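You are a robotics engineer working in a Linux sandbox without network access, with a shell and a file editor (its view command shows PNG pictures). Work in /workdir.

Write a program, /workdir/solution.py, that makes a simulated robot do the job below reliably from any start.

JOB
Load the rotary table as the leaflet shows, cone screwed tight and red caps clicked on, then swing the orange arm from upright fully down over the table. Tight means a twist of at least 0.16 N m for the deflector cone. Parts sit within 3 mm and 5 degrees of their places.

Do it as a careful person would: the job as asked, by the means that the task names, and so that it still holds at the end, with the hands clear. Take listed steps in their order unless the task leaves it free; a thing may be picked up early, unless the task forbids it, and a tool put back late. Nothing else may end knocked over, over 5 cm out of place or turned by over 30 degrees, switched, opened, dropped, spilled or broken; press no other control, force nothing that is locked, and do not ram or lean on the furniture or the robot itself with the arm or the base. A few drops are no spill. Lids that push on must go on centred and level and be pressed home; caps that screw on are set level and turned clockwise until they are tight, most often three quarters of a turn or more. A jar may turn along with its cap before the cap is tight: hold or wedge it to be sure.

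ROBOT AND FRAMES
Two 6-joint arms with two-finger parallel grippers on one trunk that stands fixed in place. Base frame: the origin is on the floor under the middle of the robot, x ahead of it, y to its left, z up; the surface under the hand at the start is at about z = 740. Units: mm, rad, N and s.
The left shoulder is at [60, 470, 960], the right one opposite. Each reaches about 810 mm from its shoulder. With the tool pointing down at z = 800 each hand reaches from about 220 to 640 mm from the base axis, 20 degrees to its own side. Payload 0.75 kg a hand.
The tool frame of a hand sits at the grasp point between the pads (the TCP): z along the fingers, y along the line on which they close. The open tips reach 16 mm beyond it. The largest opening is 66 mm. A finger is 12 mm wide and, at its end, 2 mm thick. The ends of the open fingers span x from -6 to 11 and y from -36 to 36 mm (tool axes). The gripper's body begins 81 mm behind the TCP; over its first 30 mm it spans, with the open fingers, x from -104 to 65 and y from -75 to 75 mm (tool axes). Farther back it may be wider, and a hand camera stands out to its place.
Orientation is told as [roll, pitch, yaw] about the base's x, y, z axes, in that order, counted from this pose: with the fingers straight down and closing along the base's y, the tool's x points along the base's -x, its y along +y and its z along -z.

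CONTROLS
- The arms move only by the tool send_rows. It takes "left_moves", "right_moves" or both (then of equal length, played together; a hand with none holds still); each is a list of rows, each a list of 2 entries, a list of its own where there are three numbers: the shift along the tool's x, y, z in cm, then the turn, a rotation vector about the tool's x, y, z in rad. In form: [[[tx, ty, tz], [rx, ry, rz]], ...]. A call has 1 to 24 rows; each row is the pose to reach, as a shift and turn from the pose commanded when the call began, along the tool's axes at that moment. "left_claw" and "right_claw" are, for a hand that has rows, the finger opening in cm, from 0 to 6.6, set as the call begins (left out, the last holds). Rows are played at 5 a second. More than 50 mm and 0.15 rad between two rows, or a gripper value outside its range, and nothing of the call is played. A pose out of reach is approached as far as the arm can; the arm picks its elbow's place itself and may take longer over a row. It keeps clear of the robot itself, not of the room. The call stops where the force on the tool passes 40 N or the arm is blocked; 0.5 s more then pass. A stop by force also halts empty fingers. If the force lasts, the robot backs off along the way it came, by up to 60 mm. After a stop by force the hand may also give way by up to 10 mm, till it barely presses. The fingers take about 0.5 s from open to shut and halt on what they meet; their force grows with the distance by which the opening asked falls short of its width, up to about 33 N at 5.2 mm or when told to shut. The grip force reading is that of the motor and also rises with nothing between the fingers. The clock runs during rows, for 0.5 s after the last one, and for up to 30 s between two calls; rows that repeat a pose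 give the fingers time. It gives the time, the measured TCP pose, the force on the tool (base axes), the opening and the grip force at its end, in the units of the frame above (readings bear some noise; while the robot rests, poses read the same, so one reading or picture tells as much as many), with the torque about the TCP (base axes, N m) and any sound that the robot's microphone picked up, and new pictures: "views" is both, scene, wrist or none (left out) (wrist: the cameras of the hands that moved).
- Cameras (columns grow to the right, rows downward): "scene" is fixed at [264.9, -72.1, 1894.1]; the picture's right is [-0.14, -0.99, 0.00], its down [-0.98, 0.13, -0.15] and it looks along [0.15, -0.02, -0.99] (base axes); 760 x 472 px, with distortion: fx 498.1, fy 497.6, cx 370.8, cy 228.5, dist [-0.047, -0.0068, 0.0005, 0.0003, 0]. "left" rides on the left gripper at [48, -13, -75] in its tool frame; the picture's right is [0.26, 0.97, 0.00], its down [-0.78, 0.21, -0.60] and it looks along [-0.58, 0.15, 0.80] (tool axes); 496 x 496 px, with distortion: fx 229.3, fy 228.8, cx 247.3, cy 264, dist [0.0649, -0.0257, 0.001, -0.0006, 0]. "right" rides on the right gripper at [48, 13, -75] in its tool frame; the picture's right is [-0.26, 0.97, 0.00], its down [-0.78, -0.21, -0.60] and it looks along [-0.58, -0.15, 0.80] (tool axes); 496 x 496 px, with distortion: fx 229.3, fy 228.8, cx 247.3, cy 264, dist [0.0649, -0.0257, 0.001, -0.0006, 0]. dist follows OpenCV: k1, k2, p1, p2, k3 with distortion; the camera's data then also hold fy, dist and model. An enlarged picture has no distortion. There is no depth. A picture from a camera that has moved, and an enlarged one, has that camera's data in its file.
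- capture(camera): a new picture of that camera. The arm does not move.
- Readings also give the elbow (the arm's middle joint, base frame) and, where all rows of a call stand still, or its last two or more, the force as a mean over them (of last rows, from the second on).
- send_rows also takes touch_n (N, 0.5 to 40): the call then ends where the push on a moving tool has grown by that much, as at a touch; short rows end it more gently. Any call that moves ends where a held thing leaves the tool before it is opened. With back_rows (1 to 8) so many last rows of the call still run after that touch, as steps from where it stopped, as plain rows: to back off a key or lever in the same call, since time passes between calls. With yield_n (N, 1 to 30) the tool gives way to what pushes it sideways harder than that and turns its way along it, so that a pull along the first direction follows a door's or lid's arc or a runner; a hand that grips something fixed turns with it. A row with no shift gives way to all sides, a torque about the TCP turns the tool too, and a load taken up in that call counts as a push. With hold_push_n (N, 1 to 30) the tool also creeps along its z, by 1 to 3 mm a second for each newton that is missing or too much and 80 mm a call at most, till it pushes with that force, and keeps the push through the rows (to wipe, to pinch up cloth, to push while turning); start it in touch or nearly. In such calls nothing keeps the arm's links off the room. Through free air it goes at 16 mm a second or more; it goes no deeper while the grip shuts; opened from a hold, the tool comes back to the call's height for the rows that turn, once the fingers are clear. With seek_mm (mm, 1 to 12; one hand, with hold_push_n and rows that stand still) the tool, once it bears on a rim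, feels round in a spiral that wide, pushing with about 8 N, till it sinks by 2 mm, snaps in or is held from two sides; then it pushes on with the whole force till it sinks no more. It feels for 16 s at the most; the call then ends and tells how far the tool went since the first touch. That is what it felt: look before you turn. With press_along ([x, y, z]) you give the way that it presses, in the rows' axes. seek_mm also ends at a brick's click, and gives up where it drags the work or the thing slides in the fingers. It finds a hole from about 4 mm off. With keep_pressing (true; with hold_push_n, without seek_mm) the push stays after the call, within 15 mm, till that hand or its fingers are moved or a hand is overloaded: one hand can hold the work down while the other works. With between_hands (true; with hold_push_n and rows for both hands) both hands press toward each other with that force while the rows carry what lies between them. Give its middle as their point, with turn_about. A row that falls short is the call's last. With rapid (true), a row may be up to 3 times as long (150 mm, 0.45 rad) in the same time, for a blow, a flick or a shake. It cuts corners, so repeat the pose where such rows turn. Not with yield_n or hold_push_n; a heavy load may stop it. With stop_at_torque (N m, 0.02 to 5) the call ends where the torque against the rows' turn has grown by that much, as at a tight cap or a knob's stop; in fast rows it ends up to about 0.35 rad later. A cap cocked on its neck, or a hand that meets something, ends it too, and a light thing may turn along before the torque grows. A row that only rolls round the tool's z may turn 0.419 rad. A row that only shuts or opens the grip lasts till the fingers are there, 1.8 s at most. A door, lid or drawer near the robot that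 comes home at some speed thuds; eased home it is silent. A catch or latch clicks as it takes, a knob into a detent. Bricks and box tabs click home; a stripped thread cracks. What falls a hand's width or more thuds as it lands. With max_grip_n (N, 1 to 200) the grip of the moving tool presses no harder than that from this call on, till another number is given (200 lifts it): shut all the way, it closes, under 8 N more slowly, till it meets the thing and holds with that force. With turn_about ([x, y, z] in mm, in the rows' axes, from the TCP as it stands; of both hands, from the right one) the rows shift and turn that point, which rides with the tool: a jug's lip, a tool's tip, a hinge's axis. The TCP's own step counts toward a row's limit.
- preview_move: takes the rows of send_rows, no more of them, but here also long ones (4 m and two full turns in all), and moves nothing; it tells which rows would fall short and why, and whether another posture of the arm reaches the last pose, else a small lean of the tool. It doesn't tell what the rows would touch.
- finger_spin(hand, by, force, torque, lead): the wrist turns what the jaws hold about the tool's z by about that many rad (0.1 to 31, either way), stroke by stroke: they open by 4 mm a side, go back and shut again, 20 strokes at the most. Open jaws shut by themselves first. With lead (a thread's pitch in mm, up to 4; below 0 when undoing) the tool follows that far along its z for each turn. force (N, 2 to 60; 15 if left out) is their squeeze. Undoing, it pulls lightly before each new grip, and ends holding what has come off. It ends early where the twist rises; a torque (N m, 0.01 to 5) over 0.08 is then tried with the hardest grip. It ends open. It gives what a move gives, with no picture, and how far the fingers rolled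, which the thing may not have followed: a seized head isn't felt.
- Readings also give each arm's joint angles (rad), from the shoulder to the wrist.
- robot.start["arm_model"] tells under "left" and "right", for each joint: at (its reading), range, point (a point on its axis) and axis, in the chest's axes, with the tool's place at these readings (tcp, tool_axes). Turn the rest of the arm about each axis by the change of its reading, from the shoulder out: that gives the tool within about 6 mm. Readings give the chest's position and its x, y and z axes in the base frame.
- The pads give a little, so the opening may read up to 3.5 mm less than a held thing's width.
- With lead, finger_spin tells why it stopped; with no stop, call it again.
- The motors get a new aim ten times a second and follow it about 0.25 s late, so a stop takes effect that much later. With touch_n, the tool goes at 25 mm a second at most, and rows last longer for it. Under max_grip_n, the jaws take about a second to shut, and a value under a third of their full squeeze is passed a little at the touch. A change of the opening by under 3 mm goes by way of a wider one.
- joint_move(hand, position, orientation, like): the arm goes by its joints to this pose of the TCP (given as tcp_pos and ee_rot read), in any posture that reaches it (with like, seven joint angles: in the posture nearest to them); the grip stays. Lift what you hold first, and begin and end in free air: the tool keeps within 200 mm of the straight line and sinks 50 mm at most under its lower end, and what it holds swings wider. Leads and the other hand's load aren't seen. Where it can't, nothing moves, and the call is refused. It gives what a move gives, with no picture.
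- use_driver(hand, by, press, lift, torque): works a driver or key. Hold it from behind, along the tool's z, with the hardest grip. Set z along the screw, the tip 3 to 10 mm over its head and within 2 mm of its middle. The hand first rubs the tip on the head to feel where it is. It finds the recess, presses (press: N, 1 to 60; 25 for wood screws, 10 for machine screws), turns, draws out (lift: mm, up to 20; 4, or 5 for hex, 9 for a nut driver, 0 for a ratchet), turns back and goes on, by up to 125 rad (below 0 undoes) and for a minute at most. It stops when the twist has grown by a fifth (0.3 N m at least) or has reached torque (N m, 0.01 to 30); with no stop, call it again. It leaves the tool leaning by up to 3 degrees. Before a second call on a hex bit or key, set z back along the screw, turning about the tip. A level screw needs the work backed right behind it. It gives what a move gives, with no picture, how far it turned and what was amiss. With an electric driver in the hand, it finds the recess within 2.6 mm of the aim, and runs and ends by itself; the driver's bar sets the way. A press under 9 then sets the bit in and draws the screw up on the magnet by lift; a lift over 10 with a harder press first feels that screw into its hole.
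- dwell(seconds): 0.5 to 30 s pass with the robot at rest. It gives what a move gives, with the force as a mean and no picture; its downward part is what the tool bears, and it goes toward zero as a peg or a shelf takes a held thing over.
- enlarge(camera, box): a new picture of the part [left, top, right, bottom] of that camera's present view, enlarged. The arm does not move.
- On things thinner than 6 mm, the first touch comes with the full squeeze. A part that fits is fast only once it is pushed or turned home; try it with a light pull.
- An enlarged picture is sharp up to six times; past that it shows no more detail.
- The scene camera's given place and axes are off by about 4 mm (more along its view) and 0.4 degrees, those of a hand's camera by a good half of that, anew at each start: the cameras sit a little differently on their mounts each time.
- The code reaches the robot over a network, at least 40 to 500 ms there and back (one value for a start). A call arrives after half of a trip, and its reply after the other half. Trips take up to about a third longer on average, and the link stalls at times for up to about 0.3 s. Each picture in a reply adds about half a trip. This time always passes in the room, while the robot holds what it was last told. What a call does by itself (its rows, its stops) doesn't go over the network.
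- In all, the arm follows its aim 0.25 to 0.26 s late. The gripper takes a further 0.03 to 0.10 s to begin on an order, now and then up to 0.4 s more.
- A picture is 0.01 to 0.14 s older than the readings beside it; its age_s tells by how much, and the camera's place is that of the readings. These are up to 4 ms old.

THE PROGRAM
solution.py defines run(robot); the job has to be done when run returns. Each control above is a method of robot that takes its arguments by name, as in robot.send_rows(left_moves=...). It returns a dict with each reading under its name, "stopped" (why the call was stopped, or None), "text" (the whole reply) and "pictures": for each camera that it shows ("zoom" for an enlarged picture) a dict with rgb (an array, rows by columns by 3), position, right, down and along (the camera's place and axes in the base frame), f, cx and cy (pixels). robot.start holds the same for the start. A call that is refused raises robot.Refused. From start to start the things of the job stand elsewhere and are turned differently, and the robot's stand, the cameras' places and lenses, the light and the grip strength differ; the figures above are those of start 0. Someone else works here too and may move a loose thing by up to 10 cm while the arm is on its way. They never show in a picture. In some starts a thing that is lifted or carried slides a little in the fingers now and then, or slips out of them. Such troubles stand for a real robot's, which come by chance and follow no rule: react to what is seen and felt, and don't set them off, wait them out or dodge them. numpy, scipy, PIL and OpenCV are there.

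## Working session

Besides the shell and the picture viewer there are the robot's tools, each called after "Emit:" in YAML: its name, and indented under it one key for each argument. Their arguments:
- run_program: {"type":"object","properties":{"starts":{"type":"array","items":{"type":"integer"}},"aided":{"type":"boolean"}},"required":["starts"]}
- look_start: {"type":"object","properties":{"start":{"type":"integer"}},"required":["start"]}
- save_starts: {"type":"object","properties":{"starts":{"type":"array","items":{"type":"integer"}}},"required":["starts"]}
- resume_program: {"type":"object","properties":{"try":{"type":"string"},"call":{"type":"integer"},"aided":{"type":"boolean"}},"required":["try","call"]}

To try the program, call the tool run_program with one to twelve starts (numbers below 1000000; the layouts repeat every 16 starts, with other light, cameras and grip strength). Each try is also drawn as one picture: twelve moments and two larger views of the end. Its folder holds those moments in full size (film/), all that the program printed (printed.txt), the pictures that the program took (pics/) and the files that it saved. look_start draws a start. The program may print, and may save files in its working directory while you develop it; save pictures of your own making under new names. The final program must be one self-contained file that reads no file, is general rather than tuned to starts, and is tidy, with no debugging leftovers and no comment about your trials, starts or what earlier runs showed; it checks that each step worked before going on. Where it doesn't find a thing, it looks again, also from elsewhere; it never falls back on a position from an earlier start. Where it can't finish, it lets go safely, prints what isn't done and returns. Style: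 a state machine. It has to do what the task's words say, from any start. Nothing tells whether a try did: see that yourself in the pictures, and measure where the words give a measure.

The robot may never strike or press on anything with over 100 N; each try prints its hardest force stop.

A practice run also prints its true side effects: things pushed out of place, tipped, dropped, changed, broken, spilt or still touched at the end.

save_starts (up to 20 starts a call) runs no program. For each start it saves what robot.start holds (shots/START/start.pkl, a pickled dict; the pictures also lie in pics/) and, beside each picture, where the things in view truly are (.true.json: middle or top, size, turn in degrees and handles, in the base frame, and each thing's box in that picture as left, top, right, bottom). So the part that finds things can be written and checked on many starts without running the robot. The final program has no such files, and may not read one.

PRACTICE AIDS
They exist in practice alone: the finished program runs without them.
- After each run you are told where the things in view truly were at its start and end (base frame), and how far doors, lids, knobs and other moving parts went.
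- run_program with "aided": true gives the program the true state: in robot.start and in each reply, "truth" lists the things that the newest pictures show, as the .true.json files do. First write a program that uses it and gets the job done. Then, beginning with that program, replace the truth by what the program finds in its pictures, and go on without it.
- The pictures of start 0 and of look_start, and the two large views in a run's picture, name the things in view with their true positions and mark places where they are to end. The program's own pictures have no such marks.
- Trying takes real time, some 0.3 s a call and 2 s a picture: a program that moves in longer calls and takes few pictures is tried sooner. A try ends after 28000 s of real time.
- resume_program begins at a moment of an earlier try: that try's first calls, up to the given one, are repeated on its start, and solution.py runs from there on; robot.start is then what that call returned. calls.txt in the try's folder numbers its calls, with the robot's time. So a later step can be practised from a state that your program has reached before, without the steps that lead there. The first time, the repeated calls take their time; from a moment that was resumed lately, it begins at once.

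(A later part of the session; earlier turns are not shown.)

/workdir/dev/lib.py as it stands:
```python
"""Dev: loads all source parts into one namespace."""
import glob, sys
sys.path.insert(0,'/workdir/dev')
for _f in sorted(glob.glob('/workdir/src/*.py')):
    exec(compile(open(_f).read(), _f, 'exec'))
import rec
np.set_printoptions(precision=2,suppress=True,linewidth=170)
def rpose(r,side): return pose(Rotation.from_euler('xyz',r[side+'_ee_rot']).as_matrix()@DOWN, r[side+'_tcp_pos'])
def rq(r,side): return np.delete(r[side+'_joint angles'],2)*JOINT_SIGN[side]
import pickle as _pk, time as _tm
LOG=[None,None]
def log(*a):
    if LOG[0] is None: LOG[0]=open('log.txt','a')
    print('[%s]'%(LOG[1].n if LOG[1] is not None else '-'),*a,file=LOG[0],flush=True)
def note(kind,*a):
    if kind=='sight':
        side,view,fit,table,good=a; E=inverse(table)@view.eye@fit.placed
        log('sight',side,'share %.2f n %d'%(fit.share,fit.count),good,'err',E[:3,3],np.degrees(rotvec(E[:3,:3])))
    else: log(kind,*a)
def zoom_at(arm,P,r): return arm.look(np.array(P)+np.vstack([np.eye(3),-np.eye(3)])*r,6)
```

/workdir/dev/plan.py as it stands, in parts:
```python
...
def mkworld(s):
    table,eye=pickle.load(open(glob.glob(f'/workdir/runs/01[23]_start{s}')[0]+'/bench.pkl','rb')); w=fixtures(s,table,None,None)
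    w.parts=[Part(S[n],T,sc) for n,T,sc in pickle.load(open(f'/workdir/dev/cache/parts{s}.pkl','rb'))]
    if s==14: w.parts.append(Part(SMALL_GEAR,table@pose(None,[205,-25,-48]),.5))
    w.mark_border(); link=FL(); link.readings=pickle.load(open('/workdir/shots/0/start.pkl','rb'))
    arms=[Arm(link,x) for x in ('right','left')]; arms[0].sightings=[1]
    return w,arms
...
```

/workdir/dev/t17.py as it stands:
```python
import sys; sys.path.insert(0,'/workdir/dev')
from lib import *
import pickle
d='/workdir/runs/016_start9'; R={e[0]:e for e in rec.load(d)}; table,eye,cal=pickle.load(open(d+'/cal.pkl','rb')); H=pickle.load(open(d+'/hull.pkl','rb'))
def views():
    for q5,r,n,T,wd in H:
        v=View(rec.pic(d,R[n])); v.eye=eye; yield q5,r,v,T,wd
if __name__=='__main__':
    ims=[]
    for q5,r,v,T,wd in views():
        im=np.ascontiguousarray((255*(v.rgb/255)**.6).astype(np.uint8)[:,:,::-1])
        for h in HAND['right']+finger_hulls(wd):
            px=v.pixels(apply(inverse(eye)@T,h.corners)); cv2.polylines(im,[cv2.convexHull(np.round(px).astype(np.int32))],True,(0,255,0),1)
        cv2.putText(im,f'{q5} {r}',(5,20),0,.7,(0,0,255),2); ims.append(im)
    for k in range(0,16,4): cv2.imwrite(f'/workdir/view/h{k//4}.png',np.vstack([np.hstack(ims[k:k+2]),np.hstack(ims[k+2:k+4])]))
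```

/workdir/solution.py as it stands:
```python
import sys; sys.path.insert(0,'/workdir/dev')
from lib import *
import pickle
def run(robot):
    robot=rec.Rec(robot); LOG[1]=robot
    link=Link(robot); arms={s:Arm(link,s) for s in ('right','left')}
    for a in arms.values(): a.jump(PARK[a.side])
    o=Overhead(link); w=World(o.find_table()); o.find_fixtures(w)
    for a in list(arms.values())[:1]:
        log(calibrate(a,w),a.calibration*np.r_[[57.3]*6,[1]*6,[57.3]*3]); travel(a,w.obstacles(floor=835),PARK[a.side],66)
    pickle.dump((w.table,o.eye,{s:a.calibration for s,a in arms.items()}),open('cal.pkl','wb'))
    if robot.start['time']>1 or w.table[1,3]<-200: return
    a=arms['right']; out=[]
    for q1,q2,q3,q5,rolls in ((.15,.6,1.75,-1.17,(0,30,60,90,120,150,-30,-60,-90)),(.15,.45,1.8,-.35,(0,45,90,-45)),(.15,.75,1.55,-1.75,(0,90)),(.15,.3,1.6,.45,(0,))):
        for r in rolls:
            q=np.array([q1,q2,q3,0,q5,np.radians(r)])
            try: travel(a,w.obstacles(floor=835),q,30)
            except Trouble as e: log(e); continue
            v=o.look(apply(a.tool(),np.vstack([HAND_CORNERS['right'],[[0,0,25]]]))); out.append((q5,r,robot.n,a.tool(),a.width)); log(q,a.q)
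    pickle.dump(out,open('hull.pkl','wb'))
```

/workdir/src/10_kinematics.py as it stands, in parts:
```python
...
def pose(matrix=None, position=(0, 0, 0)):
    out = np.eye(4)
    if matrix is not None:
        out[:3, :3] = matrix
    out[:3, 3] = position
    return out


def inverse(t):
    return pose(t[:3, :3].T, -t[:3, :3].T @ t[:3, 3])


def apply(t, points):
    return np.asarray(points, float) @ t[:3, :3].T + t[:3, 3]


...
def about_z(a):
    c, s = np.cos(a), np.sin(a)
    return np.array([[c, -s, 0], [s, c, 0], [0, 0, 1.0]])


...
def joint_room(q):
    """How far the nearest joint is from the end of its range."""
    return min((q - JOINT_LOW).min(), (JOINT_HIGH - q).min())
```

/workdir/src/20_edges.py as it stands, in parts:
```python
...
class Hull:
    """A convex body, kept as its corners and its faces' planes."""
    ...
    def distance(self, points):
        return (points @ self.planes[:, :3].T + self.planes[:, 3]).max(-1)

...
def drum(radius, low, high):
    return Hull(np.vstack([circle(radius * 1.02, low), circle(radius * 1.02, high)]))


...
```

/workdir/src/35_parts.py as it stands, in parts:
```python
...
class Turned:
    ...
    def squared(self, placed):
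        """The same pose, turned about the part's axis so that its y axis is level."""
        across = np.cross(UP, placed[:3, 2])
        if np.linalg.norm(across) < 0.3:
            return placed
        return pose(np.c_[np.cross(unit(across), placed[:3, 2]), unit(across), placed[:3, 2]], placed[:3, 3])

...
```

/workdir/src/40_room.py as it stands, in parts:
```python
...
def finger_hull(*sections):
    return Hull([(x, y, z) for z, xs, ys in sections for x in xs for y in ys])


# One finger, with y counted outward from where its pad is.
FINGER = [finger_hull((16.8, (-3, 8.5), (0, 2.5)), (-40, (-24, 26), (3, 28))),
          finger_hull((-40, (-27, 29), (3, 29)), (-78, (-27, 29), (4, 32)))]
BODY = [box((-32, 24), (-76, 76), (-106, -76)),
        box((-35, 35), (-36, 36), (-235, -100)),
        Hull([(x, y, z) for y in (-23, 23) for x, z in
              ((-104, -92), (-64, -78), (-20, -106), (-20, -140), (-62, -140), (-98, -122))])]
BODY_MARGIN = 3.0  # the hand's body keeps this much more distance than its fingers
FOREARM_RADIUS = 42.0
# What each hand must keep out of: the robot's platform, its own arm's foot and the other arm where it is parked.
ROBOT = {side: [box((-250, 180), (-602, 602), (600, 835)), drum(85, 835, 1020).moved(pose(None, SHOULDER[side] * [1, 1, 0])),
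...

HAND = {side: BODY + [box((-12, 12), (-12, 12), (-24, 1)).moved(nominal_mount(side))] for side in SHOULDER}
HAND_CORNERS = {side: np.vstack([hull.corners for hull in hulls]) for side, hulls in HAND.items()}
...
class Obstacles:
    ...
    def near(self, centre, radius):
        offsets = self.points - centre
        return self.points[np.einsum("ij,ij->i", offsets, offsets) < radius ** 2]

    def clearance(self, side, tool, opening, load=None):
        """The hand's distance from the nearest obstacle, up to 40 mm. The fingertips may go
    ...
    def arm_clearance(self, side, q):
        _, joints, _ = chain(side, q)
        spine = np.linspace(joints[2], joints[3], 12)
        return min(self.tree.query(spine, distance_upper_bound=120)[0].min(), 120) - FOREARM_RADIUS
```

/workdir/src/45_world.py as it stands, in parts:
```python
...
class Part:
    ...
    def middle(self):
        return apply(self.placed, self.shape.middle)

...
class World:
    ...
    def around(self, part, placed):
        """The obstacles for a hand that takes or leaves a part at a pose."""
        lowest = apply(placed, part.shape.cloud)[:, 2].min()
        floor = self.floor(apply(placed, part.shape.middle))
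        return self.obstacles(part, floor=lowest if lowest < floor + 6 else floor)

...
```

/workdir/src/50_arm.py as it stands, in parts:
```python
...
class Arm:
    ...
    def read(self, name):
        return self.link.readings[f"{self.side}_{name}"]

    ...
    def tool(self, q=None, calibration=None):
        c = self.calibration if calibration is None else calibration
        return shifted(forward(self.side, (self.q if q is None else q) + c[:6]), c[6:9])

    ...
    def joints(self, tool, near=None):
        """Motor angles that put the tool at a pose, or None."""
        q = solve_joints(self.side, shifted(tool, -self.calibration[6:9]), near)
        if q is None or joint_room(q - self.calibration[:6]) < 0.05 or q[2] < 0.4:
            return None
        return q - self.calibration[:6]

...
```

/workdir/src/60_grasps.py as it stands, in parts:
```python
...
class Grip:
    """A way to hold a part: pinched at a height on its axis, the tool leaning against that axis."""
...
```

View /workdir/view/a.png

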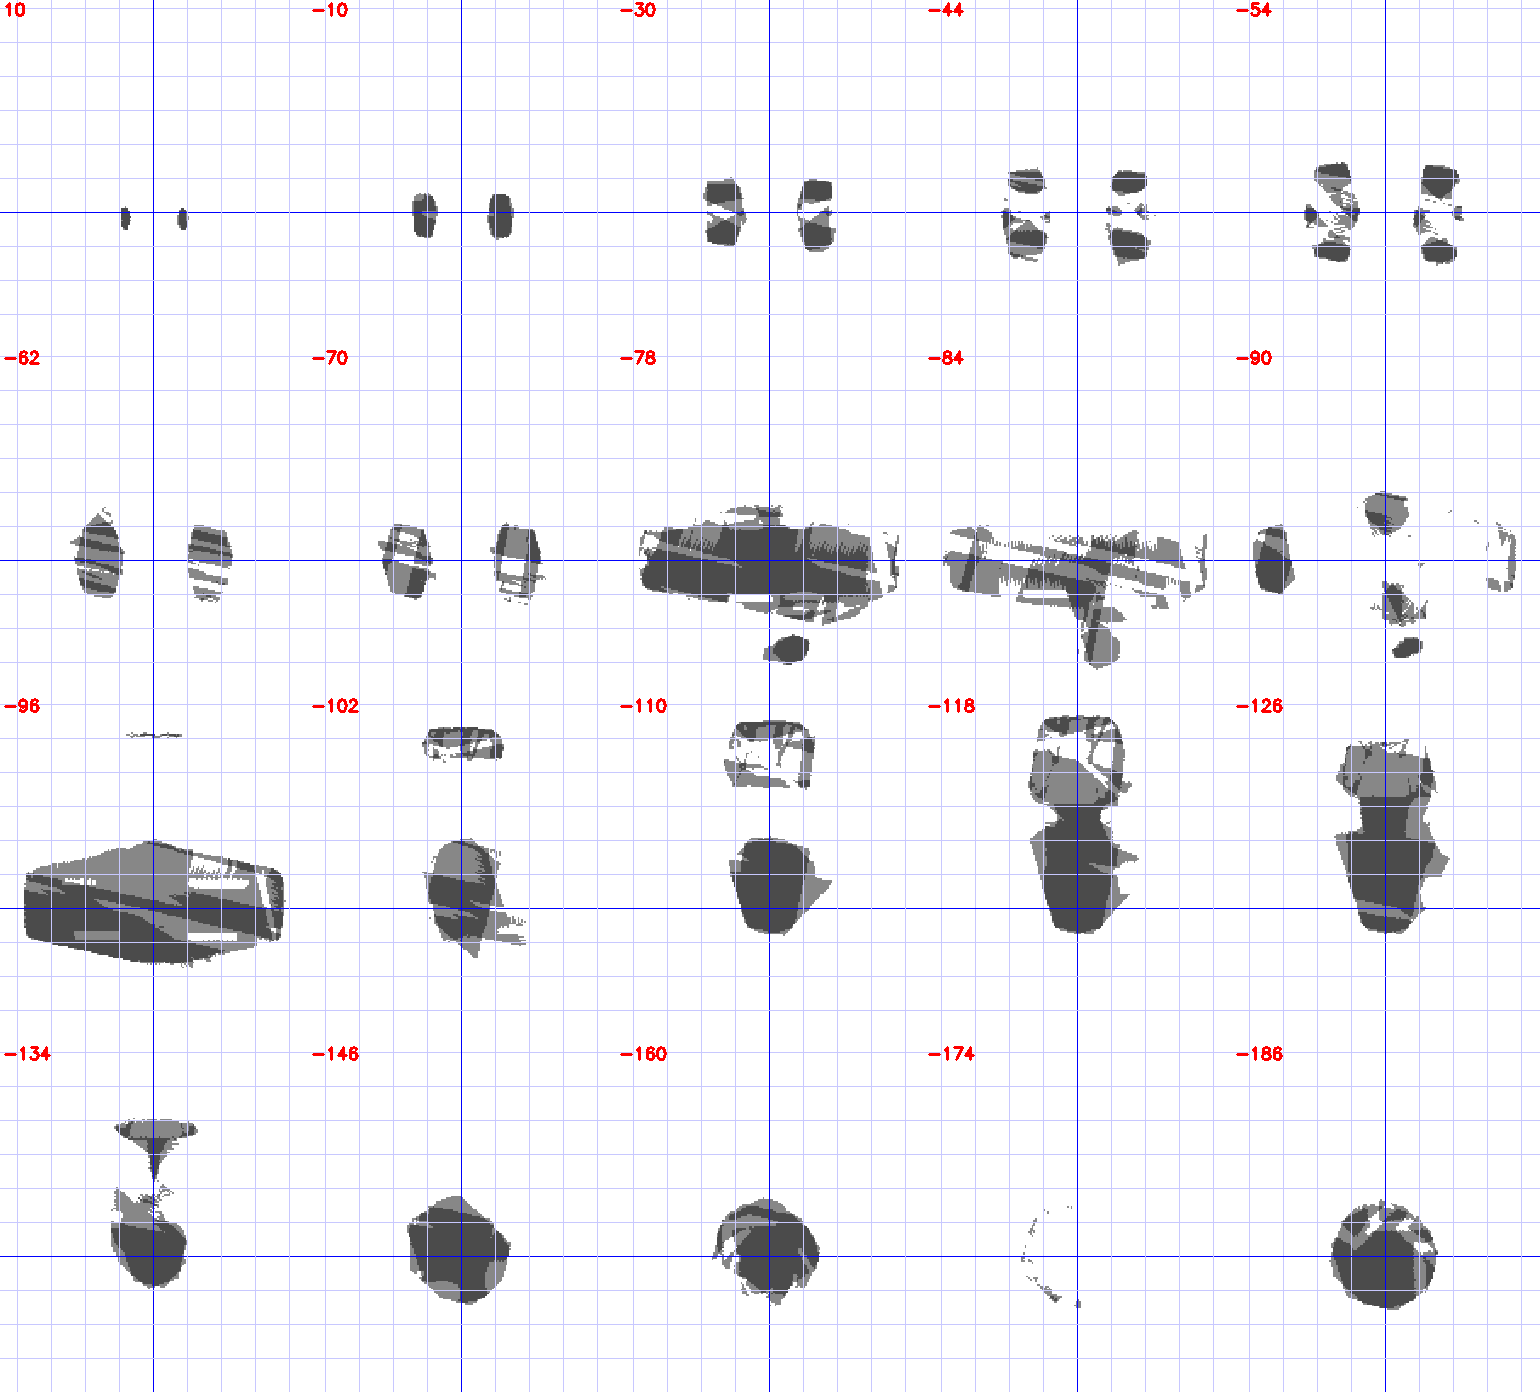

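```bash
cd /workdir; python3 - <<'EOF'
p='/workdir/src/40_room.py'; s=open(p).read()
a=s.index('# One finger'); b=s.index('FOREARM_RADIUS')
s=s[:a]+'''# One finger, with y counted outward from where its pad is.
FINGER = [finger_hull((16.8, (-3, 8.5), (0, 2.5)), (-10, (-11, 15), (1, 14.5)), (-52, (-28, 29), (4, 27))),
          finger_hull((-52, (-28, 29), (4, 27)), (-62, (-26, 27), (4, 31)), (-77, (-22, 22), (4, 31)))]
# The rail, the motor, the wrist, and the unused camera on its bracket.
BODY = [Hull([(x, s * y, z) for s in (1, -1) for x, y, z in (
            (-21, 76, -76), (21, 76, -76), (-31, 15, -76), (-21, 76, -99), (21, 76, -99), (-40, 12, -99), (33, 18, -99))]),
        box((-42, 17), (-24, 24), (-142, -99)), drum(37, -235, -142),
        Hull([(x, y, z) for y in (-24, 24) for x, z in ((-103, -95), (-115, -121), (-74, -139), (-36, -139), (-60, -110))])]
BODY_MARGIN = 2.0  # the hand's body keeps this much more distance than its fingers
'''+s[b:]
s=s.replace("box((-12, 12), (-12, 12), (-24, 1))","box((-9.5, 9.5), (-9.5, 9.5), (-19, 0))")
open(p,'w').write(s)
p='/workdir/src/50_arm.py'; s=open(p).read()
s=s.replace("if q is None or joint_room(q - self.calibration[:6]) < 0.05 or q[2] < 0.4:","if q is None or joint_room(q - self.calibration[:6]) < 0.01 or q[2] < 0.35:")
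open(p,'w').write(s)
EOF
python3 dev/t17.py; cat > dev/diag2.py <<'EOF'
from plan import *
cases={1:[(209,-12)],2:[(192,93)],9:[(150,64),(200,70)],10:[(181,121)],13:[(126,153)],14:[(188,87),(205,-25)],15:[(38,355)]}
def comp(ob,side,tool,opening):
    corners=apply(tool,HAND_CORNERS[side]); P=apply(inverse(tool),ob.near(apply(tool,[0,0,-90]),220))
    folded=np.c_[P[:,0],np.abs(P[:,1])-opening/2,P[:,2]]
    return np.array([corners[:,2].min()-ob.floor]+[h.distance(folded).min() for h in FINGER]+[h.distance(P).min() for h in HAND[side]])
rng=np.random.default_rng(0)
for s,L in cases.items():
    w,arms=mkworld(s)
    for xy in L:
        p=min(w.parts,key=lambda p:np.linalg.norm(p.middle[:2]-w.table[:2,3]-xy)); w2=copy(w); w2.parts=[p]; ob=w2.around(p,p.placed)
        print(s,p.shape.name,p.middle)
        for a in arms:
          for rmax in (0,.45):
            def ev(x):
                sp,lean,roll,h=x; g=Grip(p.shape,h,lean); tool=p.shape.squared(p.placed)@pose(about_z(sp))@inverse(g.held)@pose(None,PINCH)@pose(rot([roll,0,0]))@pose(None,-PINCH)
                q=a.joints(tool)
                if q is None or tool[2,2]>-.1: return -99,x,None,None,None
                op=min(g.width+7,66); return min(ob.clearance(a.side,tool,op),ob.arm_clearance(a.side,q)),x,q,tool,op
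            lo=np.array([-4,-1.5 if p.tilt<.5 else -2.6,-rmax,p.shape.pinches[0]]); hi=np.array([4,1.5 if p.tilt<.5 else 2.6,rmax,p.shape.pinches[1]+1])
            R=sorted([ev(x) for x in rng.uniform(lo,hi,(2500,4))],key=lambda r:-r[0])[:5]
            if R[0][2] is None: continue
            for sc in (.1,.05,.03,.01):
                R=[max([r]+[ev(np.clip(r[1]+rng.normal(0,sc,4)*[1,1,1,15],lo,hi)) for _ in range(50)],key=lambda r:r[0]) for r in R]
            r=max(R,key=lambda r:r[0]); print('   ',a.side,'room %.1f'%r[0],r[1],'q',r[2],'arm %.0f'%ob.arm_clearance(a.side,r[2]),comp(ob,a.side,r[3],r[4]).round())
EOF
cd dev; export OMP_NUM_THREADS=1 OPENBLAS_NUM_THREADS=1; time python3 diag2.py
```

```text
1 large gear [ 663.57 -328.58  748.01]
    right room -3.3 [ 1.35  0.98  0.   11.37] q [-0.05  1.21  0.84  1.09  1.19 -1.91] arm 78 [10. -3. 10. 23. 33. 61. 20. 38.]
    right room 0.8 [-1.17 -0.46 -0.25 12.88] q [0.06 1.21 0.62 0.54 1.26 1.14] arm 54 [54.  1.  6. 26. 31. 35. 82. 23.]
2 arbor [ 646.55 -134.56  768.5 ]
    right room 15.0 [ 2.75 -0.9   0.   48.84] q [ 0.75  1.21  0.67 -0.96  1.04 -1.59] arm 78 [33. 28. 25. 17. 29. 55. 18. 40.]
    right room 19.7 [ 0.15  0.99  0.44 47.57] q [ 0.77  1.21  0.75 -1.18  1.02  1.46] arm 70 [38. 27. 27. 22. 43. 45. 72. 22.]
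9 cap [600.96 -56.57 749.87]
    right room -4.3 [ 0.   0.6  0.  15. ] q [ 0.77  1.21  0.63 -0.53  0.91  1.02] arm 56 [50. -4. -4. -2. 17. 28. 10.  2.]
    right room -5.0 [-0.45  1.06 -0.45 10.88] q [ 0.85  1.14  1.09  1.5  -0.7  -0.83] arm 2 [ -3.  -9.  -8. -11.  -4. -10.  17.   7.]
9 cap [650.71 -50.63 749.89]
    right room -5.0 [ 3.66 -0.89  0.   11.69] q [ 0.65  1.14  0.94 -0.52  0.2  -2.56] arm 23 [ -3.  -5. -10. -11. -11.  -0. -10.   2.]
    right room -5.0 [ 3.62 -0.83  0.34 12.55] q [0.53 1.18 0.85 0.87 0.39 2.35] arm 2 [ -3.   3.  -3. -11. -20. -17. -12.  16.]
10 arbor [643.57 -44.9  768.49]
    right room 16.7 [ 0.04  1.03  0.   49.  ] q [ 0.8   1.21  0.74 -1.17  0.7   1.52] arm 55 [42. 18. 23. 19. 34. 38. 64. 23.]
    right room 16.0 [ 0.17  1.03  0.11 48.9 ] q [ 0.8   1.21  0.74 -1.18  0.7   1.46] arm 54 [41. 20. 25. 18. 36. 38. 68. 20.]
13 cap [571.47  32.7  749.97]
    right room 1.9 [ 1.14  0.9   0.   15.  ] q [ 0.67  1.16  0.88  0.98  0.43 -1.24] arm 22 [22.  2.  4.  7. 17. 12. 26.  4.]
    right room 2.3 [ 0.97  0.94 -0.18 14.92] q [ 0.65  1.18  0.87  1.13  0.48 -1.29] arm 15 [19.  2.  4.  5. 13.  6. 17.  4.]
    left room 2.1 [ 1.65 -0.63  0.   15.  ] q [-0.55  1.21  0.65 -0.62  0.97 -1.93] arm 78 [38.  2. 25. 46. 48. 77. 21. 73.]
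    left room 5.5 [ 1.74 -0.17  0.45 15.  ] q [-0.79  1.18  0.66  0.33  0.94 -2.71] arm 78 [57.  5. 22. 17. 48. 72. 45. 49.]
14 arbor [ 641.63 -131.58  768.46]
    right room 16.8 [ 2.74 -0.89  0.   48.96] q [ 0.75  1.21  0.66 -0.95  1.06 -1.58] arm 78 [34. 26. 22. 19. 26. 53. 19. 34.]
    right room 16.9 [ 0.14  1.02  0.45 48.46] q [ 0.78  1.21  0.77 -1.23  1.03  1.52] arm 65 [36. 23. 22. 19. 39. 40. 65. 20.]
14 small gear [ 658.66 -244.27  748.  ]
    right room 6.2 [-1.71 -0.67  0.   13.  ] q [0.16 1.21 0.67 0.71 1.14 1.6 ] arm 78 [31.  6.  9. 29. 39. 52. 52. 42.]
    right room 9.4 [ 1.01  0.72 -0.27 13.  ] q [ 0.14  1.2   0.73  0.83  1.1  -1.32] arm 78 [36.  9. 10. 15. 36. 58. 39. 41.]
15 arbor [493.86  33.69 754.22]
    right room 3.0 [ 3.41 -1.98  0.   39.04] q [ 0.86  1.21  0.57 -0.03  1.01 -2.2 ] arm 78 [65.  3. 37. 50. 58. 91. 39. 74.]
    right room 3.3 [ 3.1  -2.1   0.26 39.27] q [ 0.89  1.15  0.7  -0.16  0.89 -2.25] arm 78 [63.  3. 31. 49. 50. 86. 35. 78.]
    left room 2.6 [ 3.32 -2.1   0.   39.  ] q [-0.91  1.21  0.58  0.42  1.27  2.18] arm 78 [65.  3. 34. 53. 52. 89. 29. 81.]
    left room 3.6 [-0.19  2.28 -0.35 39.03] q [-0.95  1.21  0.63  0.58  1.24 -1.31] arm 78 [ 49.   4.  32.  48.  61.  77. 130.  30.]
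real	0m34.022s
user	0m33.924s
sys	0m0.088s
```

View /workdir/view/h1.png

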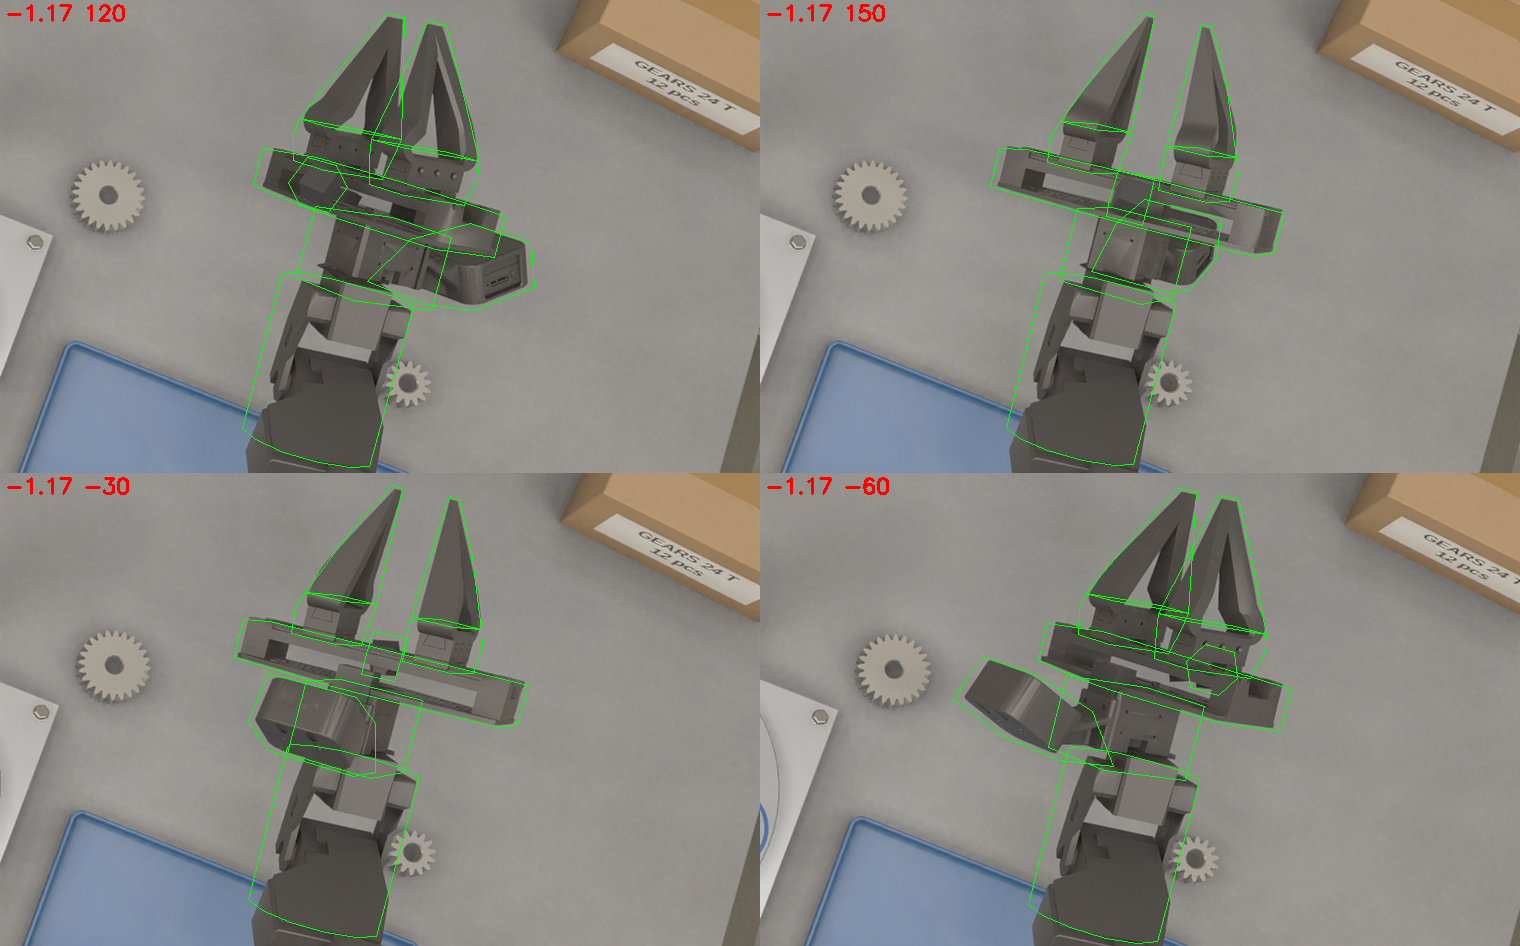

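```bash
cd /workdir; cat runs/010_start0/solution.py | cut -c1-330; echo; cat runs/011_start0/solution.py | cut -c1-330; cut -c1-250 runs/011_start0/log.txt | head -60; grep -n -i "snap" -B6 -A3 runs/009_start0/log.txt | cut -c1-200 | head -40
```

```text
import sys; sys.path.insert(0,'/workdir/dev')
from exp import *
def run(robot):
    robot=rec.Rec(robot); LOG[1]=robot
    W=load(robot,'/workdir/runs/009_start0/state_146.pkl'); a=W.arms['right']
    def st(s):
        c=solve_joints('right',a.command,a.q); r=a.link.readings
        log(s,'q6 %.3f lag6 %.4f'%(a.q[5],c[5]-a.q[5]),'pos',a.tool()[:3,3]-W.table[:3,3],'tq',a.read('wrist_torque'),'F',a.read('force'),'w',a.width,a.read('grip_force'),r.get('heard'),r['time'])
    def roll(by,step,**o):
        n=int(np.ceil(abs(by)/step)); rows=[[[0,0,0],[0,0,by*(k+1)/n]] for k in range(n)]
        r=W.link.call('send_rows',right_moves=rows,**o)
        a.command=a.read_pose() if r['stopped'] else a.command@pose(about_z(by)); return r['stopped']
    log(list(a.link.readings)); st('start'); a.set_jaws(0,3,max_grip_n=12); st('soft')
    for i in range(5): st(roll(.5,.15))
    a.set_jaws(46,3); roll(-2.6,.4); roll(-2.6,.4); st('back'); a.set_jaws(0,6); st('shut')
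    for i in range(20):
        s=roll(.25,.07); st(s)
        if abs(a.read('wrist_torque')[2])>.15: break
    for i in range(6):
        s=roll(.03,.015); st(s)
        if abs(a.read('wrist_torque')[2])>.33: break
    g=Grip(CONE,9,0.); a.heading=np.zeros(6); release(W,a,g,'cone',W.table@pose(None,[0,0,12])); save(W)
    def lever(phi,lean,r=178): return W.table@pose(None,HINGE)@pose(hand_axes(0,lean),about_y(-phi)@[0,0,r])@pose(None,-PINCH*[1,1,.5])
    T=lever(0,1.15); go(W,a,T@pose(None,[0,0,-60]),50); v=a.look(); a.move(T,50,rest=1); a.settle(T,PINCH,1.5,1); v=a.look(); a.set_jaws(0,6,max_grip_n=18); st('grip')
    phi=0
    for new in np.radians([5,10,20,30,45,60,75,85,90,93,96]):
        s=a.follow([a.joints(lever(p,1.15),a.q) for p in np.linspace(phi,new,5)[1:]],50,rest=1); phi=new
        p=apply(inverse(W.table@pose(None,HINGE))@a.tool(),PINCH*[1,1,.5]); log('phi',np.degrees(phi),'at',np.degrees(np.arctan2(-p[0],p[2])),np.hypot(p[0],p[2]),p[1],s,a.read('force'),a.read('wrist_torque'),a.width,a.link.readings.get('heard'),a.link.readings['text'][-30:])
        if s: break
    a.look(); a.set_jaws(50,4,max_grip_n=200); a.move(shifted(a.tool(),[-40,0,70])); a.look(); a.jump(PARK['right'])
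    b=Bench(W.link); b.find_table(); log(b.table[:3,3],rotvec(b.table[:3,:3]))

import sys; sys.path.insert(0,'/workdir/dev')
from exp import *
def run(robot):
    robot=rec.Rec(robot); LOG[1]=robot
    W=load(robot,'/workdir/runs/009_start0/state_146.pkl'); a=W.arms['right']
    def st(s):
        c=solve_joints('right',a.command,a.q); r=a.link.readings
        log(s,'q6 %.3f lag6 %.4f'%(a.q[5],c[5]-a.q[5]),'pos',a.tool()[:3,3]-W.table[:3,3],'tq',a.read('wrist_torque'),'F',a.read('force'),'w',a.width,a.read('grip_force'),r.get('heard'),r['time'])
    def roll(by,step,**o):
        n=int(np.ceil(abs(by)/step)); rows=[[[0,0,0],[0,0,by*(k+1)/n]] for k in range(n)]
        r=W.link.call('send_rows',right_moves=rows,**o)
        a.command=a.read_pose() if r['stopped'] else a.command@pose(about_z(by)); return r['stopped']
    st('start'); a.set_jaws(0,3,max_grip_n=20); T0=a.tool(); T0[:2,3]=W.table[:2,3]
    for stroke in range(5):
        tight=False
        while a.q[5]<2.4:
            s=roll(.6,.1,stop_at_torque=.12); st(s)
            if s or abs(a.read('wrist_torque')[2])>.15: tight=True; break
        if tight: break
        z=a.tool()[2,3]; a.follow([a.q],30); a.set_jaws(48,2); roll(-2.6-a.q[5],.4); q=a.q; T=a.tool(); T=pose(turn_between(T[:3,2],-UP)@T[:3,:3],[*W.table[:2,3],z])
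        a.move(shifted(T,5*UP),40); a.move(T,30,rest=1); st('back'); a.set_jaws(0,5); a.follow([a.q],30,push=(-3*UP,W.table[:3,3])); st('shut')
    for i in range(14):
        s=roll(.04,.02); st(s)
        if abs(a.read('wrist_torque')[2])>.36: break
    g=Grip(CONE,9,0.); a.heading=np.zeros(6); release(W,a,g,'cone',W.table@pose(None,[0,0,12]))
    for lean in (.5,.9):
        T=W.table@pose(hand_axes(-.8,lean),[0,0,30])@pose(None,[10,0,-50]); go(W,a,shifted(T,20*UP),66); locate(a,CONE,W.table@pose(None,[0,0,12]),8,(1,1,3,.02,.02,.2))
[0] start q6 0.275 lag6 0.0078 pos [-0.17 -0.39 36.72] tq [-0.04, -0.21, 0.09] F [-2.2, -1.7, 6.0] w 34.3 32.9 None 247.6
[2] None q6 0.878 lag6 0.0053 pos [-0.05 -0.09 36.42] tq [0.03, 0.05, 0.03] F [1.8, -0.3, 8.1] w 34.6 20.6 None 251.0
[3] None q6 1.473 lag6 0.0101 pos [ 0.24  0.06 35.69] tq [0.35, -0.27, 0.06] F [-4.7, -2.7, 5.2] w 34.6 20.2 None 252.9
[4] None q6 2.071 lag6 0.0117 pos [ 0.55  0.06 35.49] tq [0.08, -0.18, 0.06] F [-0.3, 1.1, 8.1] w 34.8 20.7 None 255.0
[5] None q6 2.671 lag6 0.0124 pos [ 0.65 -0.02 35.4 ] tq [0.12, -0.15, 0.03] F [-2.1, -3.3, 5.4] w 34.8 20.7 None 257.0
[10] back q6 -2.569 lag6 -0.0005 pos [ 1.16 -0.73 35.03] tq [-0.08, 0.06, -0.03] F [-0.6, -0.9, 1.5] w 48.5 0.0 None 265.5
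[12] shut q6 -2.568 lag6 0.0030 pos [ 1.07 -0.34 34.73] tq [0.01, 0.12, -0.04] F [0.0, -0.2, 7.3] w 34.4 19.3 None 268.8
[13] None q6 -1.975 lag6 0.0096 pos [ 0.96 -0.83 34.64] tq [0.18, -0.08, 0.03] F [-2.2, -1.1, 8.6] w 34.4 19.6 None 270.8
[14] None q6 -1.380 lag6 0.0143 pos [ 0.66 -0.91 34.47] tq [0.07, -0.05, 0.04] F [-0.4, -1.3, 8.4] w 34.4 19.0 None 272.8
[15] None q6 -0.777 lag6 0.0113 pos [-0.16 -1.02 34.18] tq [0.05, -0.22, 0.0] F [-5.0, -3.0, 5.6] w 34.4 19.9 None 274.8
[16] None q6 -0.176 lag6 0.0105 pos [-0.54 -0.63 33.87] tq [0.03, -0.16, 0.04] F [-4.1, -2.9, 6.7] w 34.4 19.4 None 276.7
[17] None q6 0.432 lag6 0.0031 pos [-0.54 -0.05 33.85] tq [0.07, 0.22, 0.0] F [1.0, 0.0, 8.0] w 34.4 19.6 None 278.7
[18] None q6 1.022 lag6 0.0130 pos [-0.53  0.33 33.74] tq [0.09, -0.04, 0.05] F [-2.2, -1.6, 4.3] w 34.4 19.1 None 280.7
[19] None q6 1.626 lag6 0.0084 pos [-0.32  0.63 33.54] tq [-0.05, 0.08, 0.06] F [-0.1, -0.2, 5.9] w 34.4 18.6 None 282.6
[20] None q6 2.222 lag6 0.0127 pos [ 0.08  0.74 33.45] tq [-0.05, 0.22, 0.01] F [4.1, 2.6, 4.9] w 34.4 19.6 None 284.6
[21] None q6 2.823 lag6 0.0116 pos [ 0.68  0.24 33.23] tq [0.03, 0.23, 0.04] F [2.1, 0.4, 5.5] w 34.4 19.2 None 286.7
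[26] back q6 -2.590 lag6 0.0022 pos [-0.98  0.52 33.21] tq [-0.09, 0.08, 0.03] F [0.7, 0.6, 1.2] w 48.4 0.2 None 295.0
[28] shut q6 -2.583 lag6 0.0015 pos [-0.85 -0.18 31.9 ] tq [-0.15, 0.08, -0.01] F [1.1, 2.1, 10.9] w 35.5 19.4 None 298.5
[29] None q6 -1.988 lag6 0.0067 pos [-0.84  0.31 31.79] tq [-0.13, 0.13, 0.03] F [2.9, 1.6, 8.7] w 35.5 19.2 None 300.5
[30] None q6 -1.395 lag6 0.0136 pos [-0.42  0.34 31.81] tq [0.08, -0.2, 0.05] F [2.0, 0.2, 3.9] w 35.5 19.5 None 302.5
[31] None q6 -0.794 lag6 0.0129 pos [ 0.19  0.54 31.5 ] tq [0.02, -0.09, 0.05] F [3.6, 3.1, 6.4] w 35.4 19.4 None 304.4
[32] None q6 -0.184 lag6 0.0024 pos [-0.24 -0.54 31.23] tq [0.1, -0.13, -0.01] F [0.8, 0.3, 3.5] w 35.2 17.9 None 306.4
[33] None q6 0.413 lag6 0.0060 pos [-0.83 -0.44 30.54] tq [-0.14, 0.03, 0.01] F [3.0, 2.3, 7.6] w 34.8 19.5 None 308.6
[34] None q6 1.013 lag6 0.0062 pos [-0.83  0.03 30.42] tq [-0.12, 0.12, 0.02] F [2.5, 2.4, 7.2] w 34.8 19.4 None 310.6
[35] None q6 1.613 lag6 0.0055 pos [-0.52  0.6  30.3 ] tq [0.06, 0.1, 0.0] F [4.0, 3.2, 4.8] w 34.8 19.1 None 312.5
[36] None q6 2.208 lag6 0.0111 pos [-0.01  0.52 30.2 ] tq [0.11, -0.32, 0.04] F [2.1, 1.7, 0.7] w 34.8 19.3 None 314.5
[37] None q6 2.808 lag6 0.0112 pos [ 0.4   0.33 29.9 ] tq [0.04, -0.27, 0.01] F [5.4, 3.3, 1.5] w 34.8 18.8 None 316.5
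[42] back q6 -2.585 lag6 -0.0025 pos [ 2.48  0.14 32.27] tq [0.03, -0.01, 0.02] F [-2.8, -0.8, 1.3] w 48.4 0.0 None 324.8
[44] shut q6 -2.586 lag6 -0.0042 pos [ 2.67 -0.36 31.86] tq [-0.01, -0.08, -0.01] F [-5.2, -3.2, 4.5] w 35.0 19.6 None 328.3
[45] None q6 -1.998 lag6 0.0085 pos [ 3.13 -2.72 31.78] tq [0.02, -0.02, 0.03] F [-7.0, -5.5, 5.8] w 34.7 17.5 None 330.7
[46] None q6 -1.402 lag6 0.0125 pos [ 1.69 -4.11 31.12] tq [-0.08, 0.14, 0.11] F [-10.4, -7.4, 9.1] w 34.7 17.8 None 332.6
[47] None q6 -0.796 lag6 0.0062 pos [-0.43 -3.38 30.5 ] tq [-0.12, 0.15, 0.05] F [-7.9, -5.5, 7.5] w 34.7 17.2 None 334.6
[48] None q6 -0.192 lag6 0.0027 pos [-1.41 -1.93 30.38] tq [-0.1, 0.2, 0.06] F [-7.9, -4.4, 7.0] w 34.7 17.4 None 336.6
[49] None q6 0.405 lag6 0.0048 pos [-1.28 -0.62 29.5 ] tq [-0.16, 0.18, -0.02] F [-7.5, -5.2, 8.8] w 34.7 17.5 None 338.8
[50] None q6 1.002 lag6 0.0086 pos [-0.96  0.29 29.02] tq [-0.11, -0.03, 0.03] F [-8.3, -5.5, 3.0] w 34.5 18.2 None 340.7
[51] None q6 1.601 lag6 0.0093 pos [-0.64  0.76 28.99] tq [-0.21, 0.31, -0.03] F [-2.5, -1.4, 1.9] w 34.5 17.6 None 342.7
[52] None q6 2.200 lag6 0.0102 pos [ 0.36  1.03 28.95] tq [-0.1, 0.32, 0.03] F [-3.2, -1.5, 2.8] w 34.5 17.0 None 344.7
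[53] None q6 2.806 lag6 0.0042 pos [ 1.08  1.02 28.71] tq [0.01, 0.12, 0.01] F [-3.0, -0.3, 7.1] w 34.5 17.5 None 346.7
[58] back q6 -2.594 lag6 -0.0006 pos [-1.36 -0.25 29.87] tq [-0.05, 0.0, 0.02] F [-0.7, -0.2, 0.8] w 48.7 0.0 None 355.0
[60] shut q6 -2.594 lag6 0.0040 pos [-1.34 -0.04 28.68] tq [-0.13, 0.13, 0.01] F [3.1, 2.9, 10.9] w 35.4 19.6 None 358.3
[61] stopped in row 6 (right hand): the torque grew by the amount asked; the commanded pose is now the measured one q6 -2.066 lag6 0.0000 pos [-2.22  1.05 28.29] tq [-0.3, 0.23, -0.17] F [3.0, 2.7, 2.0] w 34.7 19.8 None 360.6
[62] None q6 -2.066 lag6 0.0400 pos [-2.22  1.05 28.29] tq [-0.15, 0.18, 0.09] F [2.2, 1.7, 1.6] w 34.7 20.4 None 361.8
[63] None q6 -2.034 lag6 0.0481 pos [-2.22  1.13 28.27] tq [0.02, 0.12, 0.22] F [2.7, 1.6, -0.4] w 34.7 20.1 None 362.9
[64] None q6 -1.996 lag6 0.0507 pos [-2.21  1.23 28.27] tq [-0.02, 0.14, 0.22] F [1.7, 1.1, -0.6] w 34.7 19.3 None 364.2
[65] None q6 -1.969 lag6 0.0638 pos [-2.12  1.24 28.29] tq [-0.27, 0.07, 0.27] F [2.2, 0.6, -0.5] w 34.7 19.3 None 365.4
[66] None q6 -1.924 lag6 0.0585 pos [-2.23  1.31 28.36] tq [0.06, -0.19, 0.33] F [-2.8, -2.8, -4.0] w 34.7 19.6 None 366.6
[67] None q6 -1.891 lag6 0.0650 pos [-1.92  1.52 28.27] tq [-0.28, 0.24, 0.3] F [1.7, 1.8, 2.8] w 34.7 20.0 None 367.7
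[68] None q6 -1.855 lag6 0.0692 pos [-1.91  1.52 28.26] tq [-0.07, -0.12, 0.33] F [0.2, -1.1, 1.2] w 34.7 19.5 None 368.9
[69] None q6 -1.815 lag6 0.0689 pos [-2.    1.62 28.26] tq [-0.21, 0.0, 0.34] F [0.9, 1.1, -0.4] w 34.7 20.5 None 370.1
[70] None q6 -1.773 lag6 0.0673 pos [-2.01  1.71 28.25] tq [0.01, -0.11, 0.34] F [0.0, 0.9, -1.5] w 34.7 19.2 None 371.3
[71] None q6 -1.746 lag6 0.0804 pos [-2.2   2.11 28.26] tq [-0.13, 0.06, 0.41] F [4.0, 1.5, -0.2] w 34.7 20.6 None 372.4
[75] left cone score 0.74 share 0.67 [ 505.72 -167.42  797.64] moved [-0.44  0.43 -2.36] tilt [-0.38 -1.42]
[78] loc cone score 0.71 share 0.61 [ 506.91 -168.58  799.26] moved [ 0.75 -0.72 -0.74] tilt [-0.62  1.24]
[80] loc cone score 0.64 share 0.50 [ 506.48 -167.85  799.84] moved [ 0.32  0.   -0.16] tilt [-0.38  0.17]
101-chest axes: [[1.0, 0.0, 0.0], [0.0, 1.0, -0.0001], [0.0, 0.0001, 1.0]]
102-[107]    push 10 None [-0.27  0.06 -0.66] tilt [ 0.27 -0.28] F [0.5, -0.4, 11.6] w 19.6 lag [-4.76 -0.73 -6.55] 
103-[107] 9, 1196.0]
104-right joints allow a turn about the tool's z of: [2.967, -2.967]
105-chest position: [-0.1, 0.2, 960.0]
106-chest axes: [[1.0, 0.0, 0.0001], [0.0, 1.0, -0.0001], [-0.0001, 0.0001, 1.0]]
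107:heard: snap
108-[108]    push 20 None [-0.77 -0.01 -0.75] tilt [ 0.3  -0.35] F [7.2, 3.7, 14.1] w 19.6 lag [-7.51 -0.91 -7.17] 
109-[108] 214.5, -355.9, 1196.0]
110-right joints allow a turn about the tool's z of: [2.967, -2.967]
```

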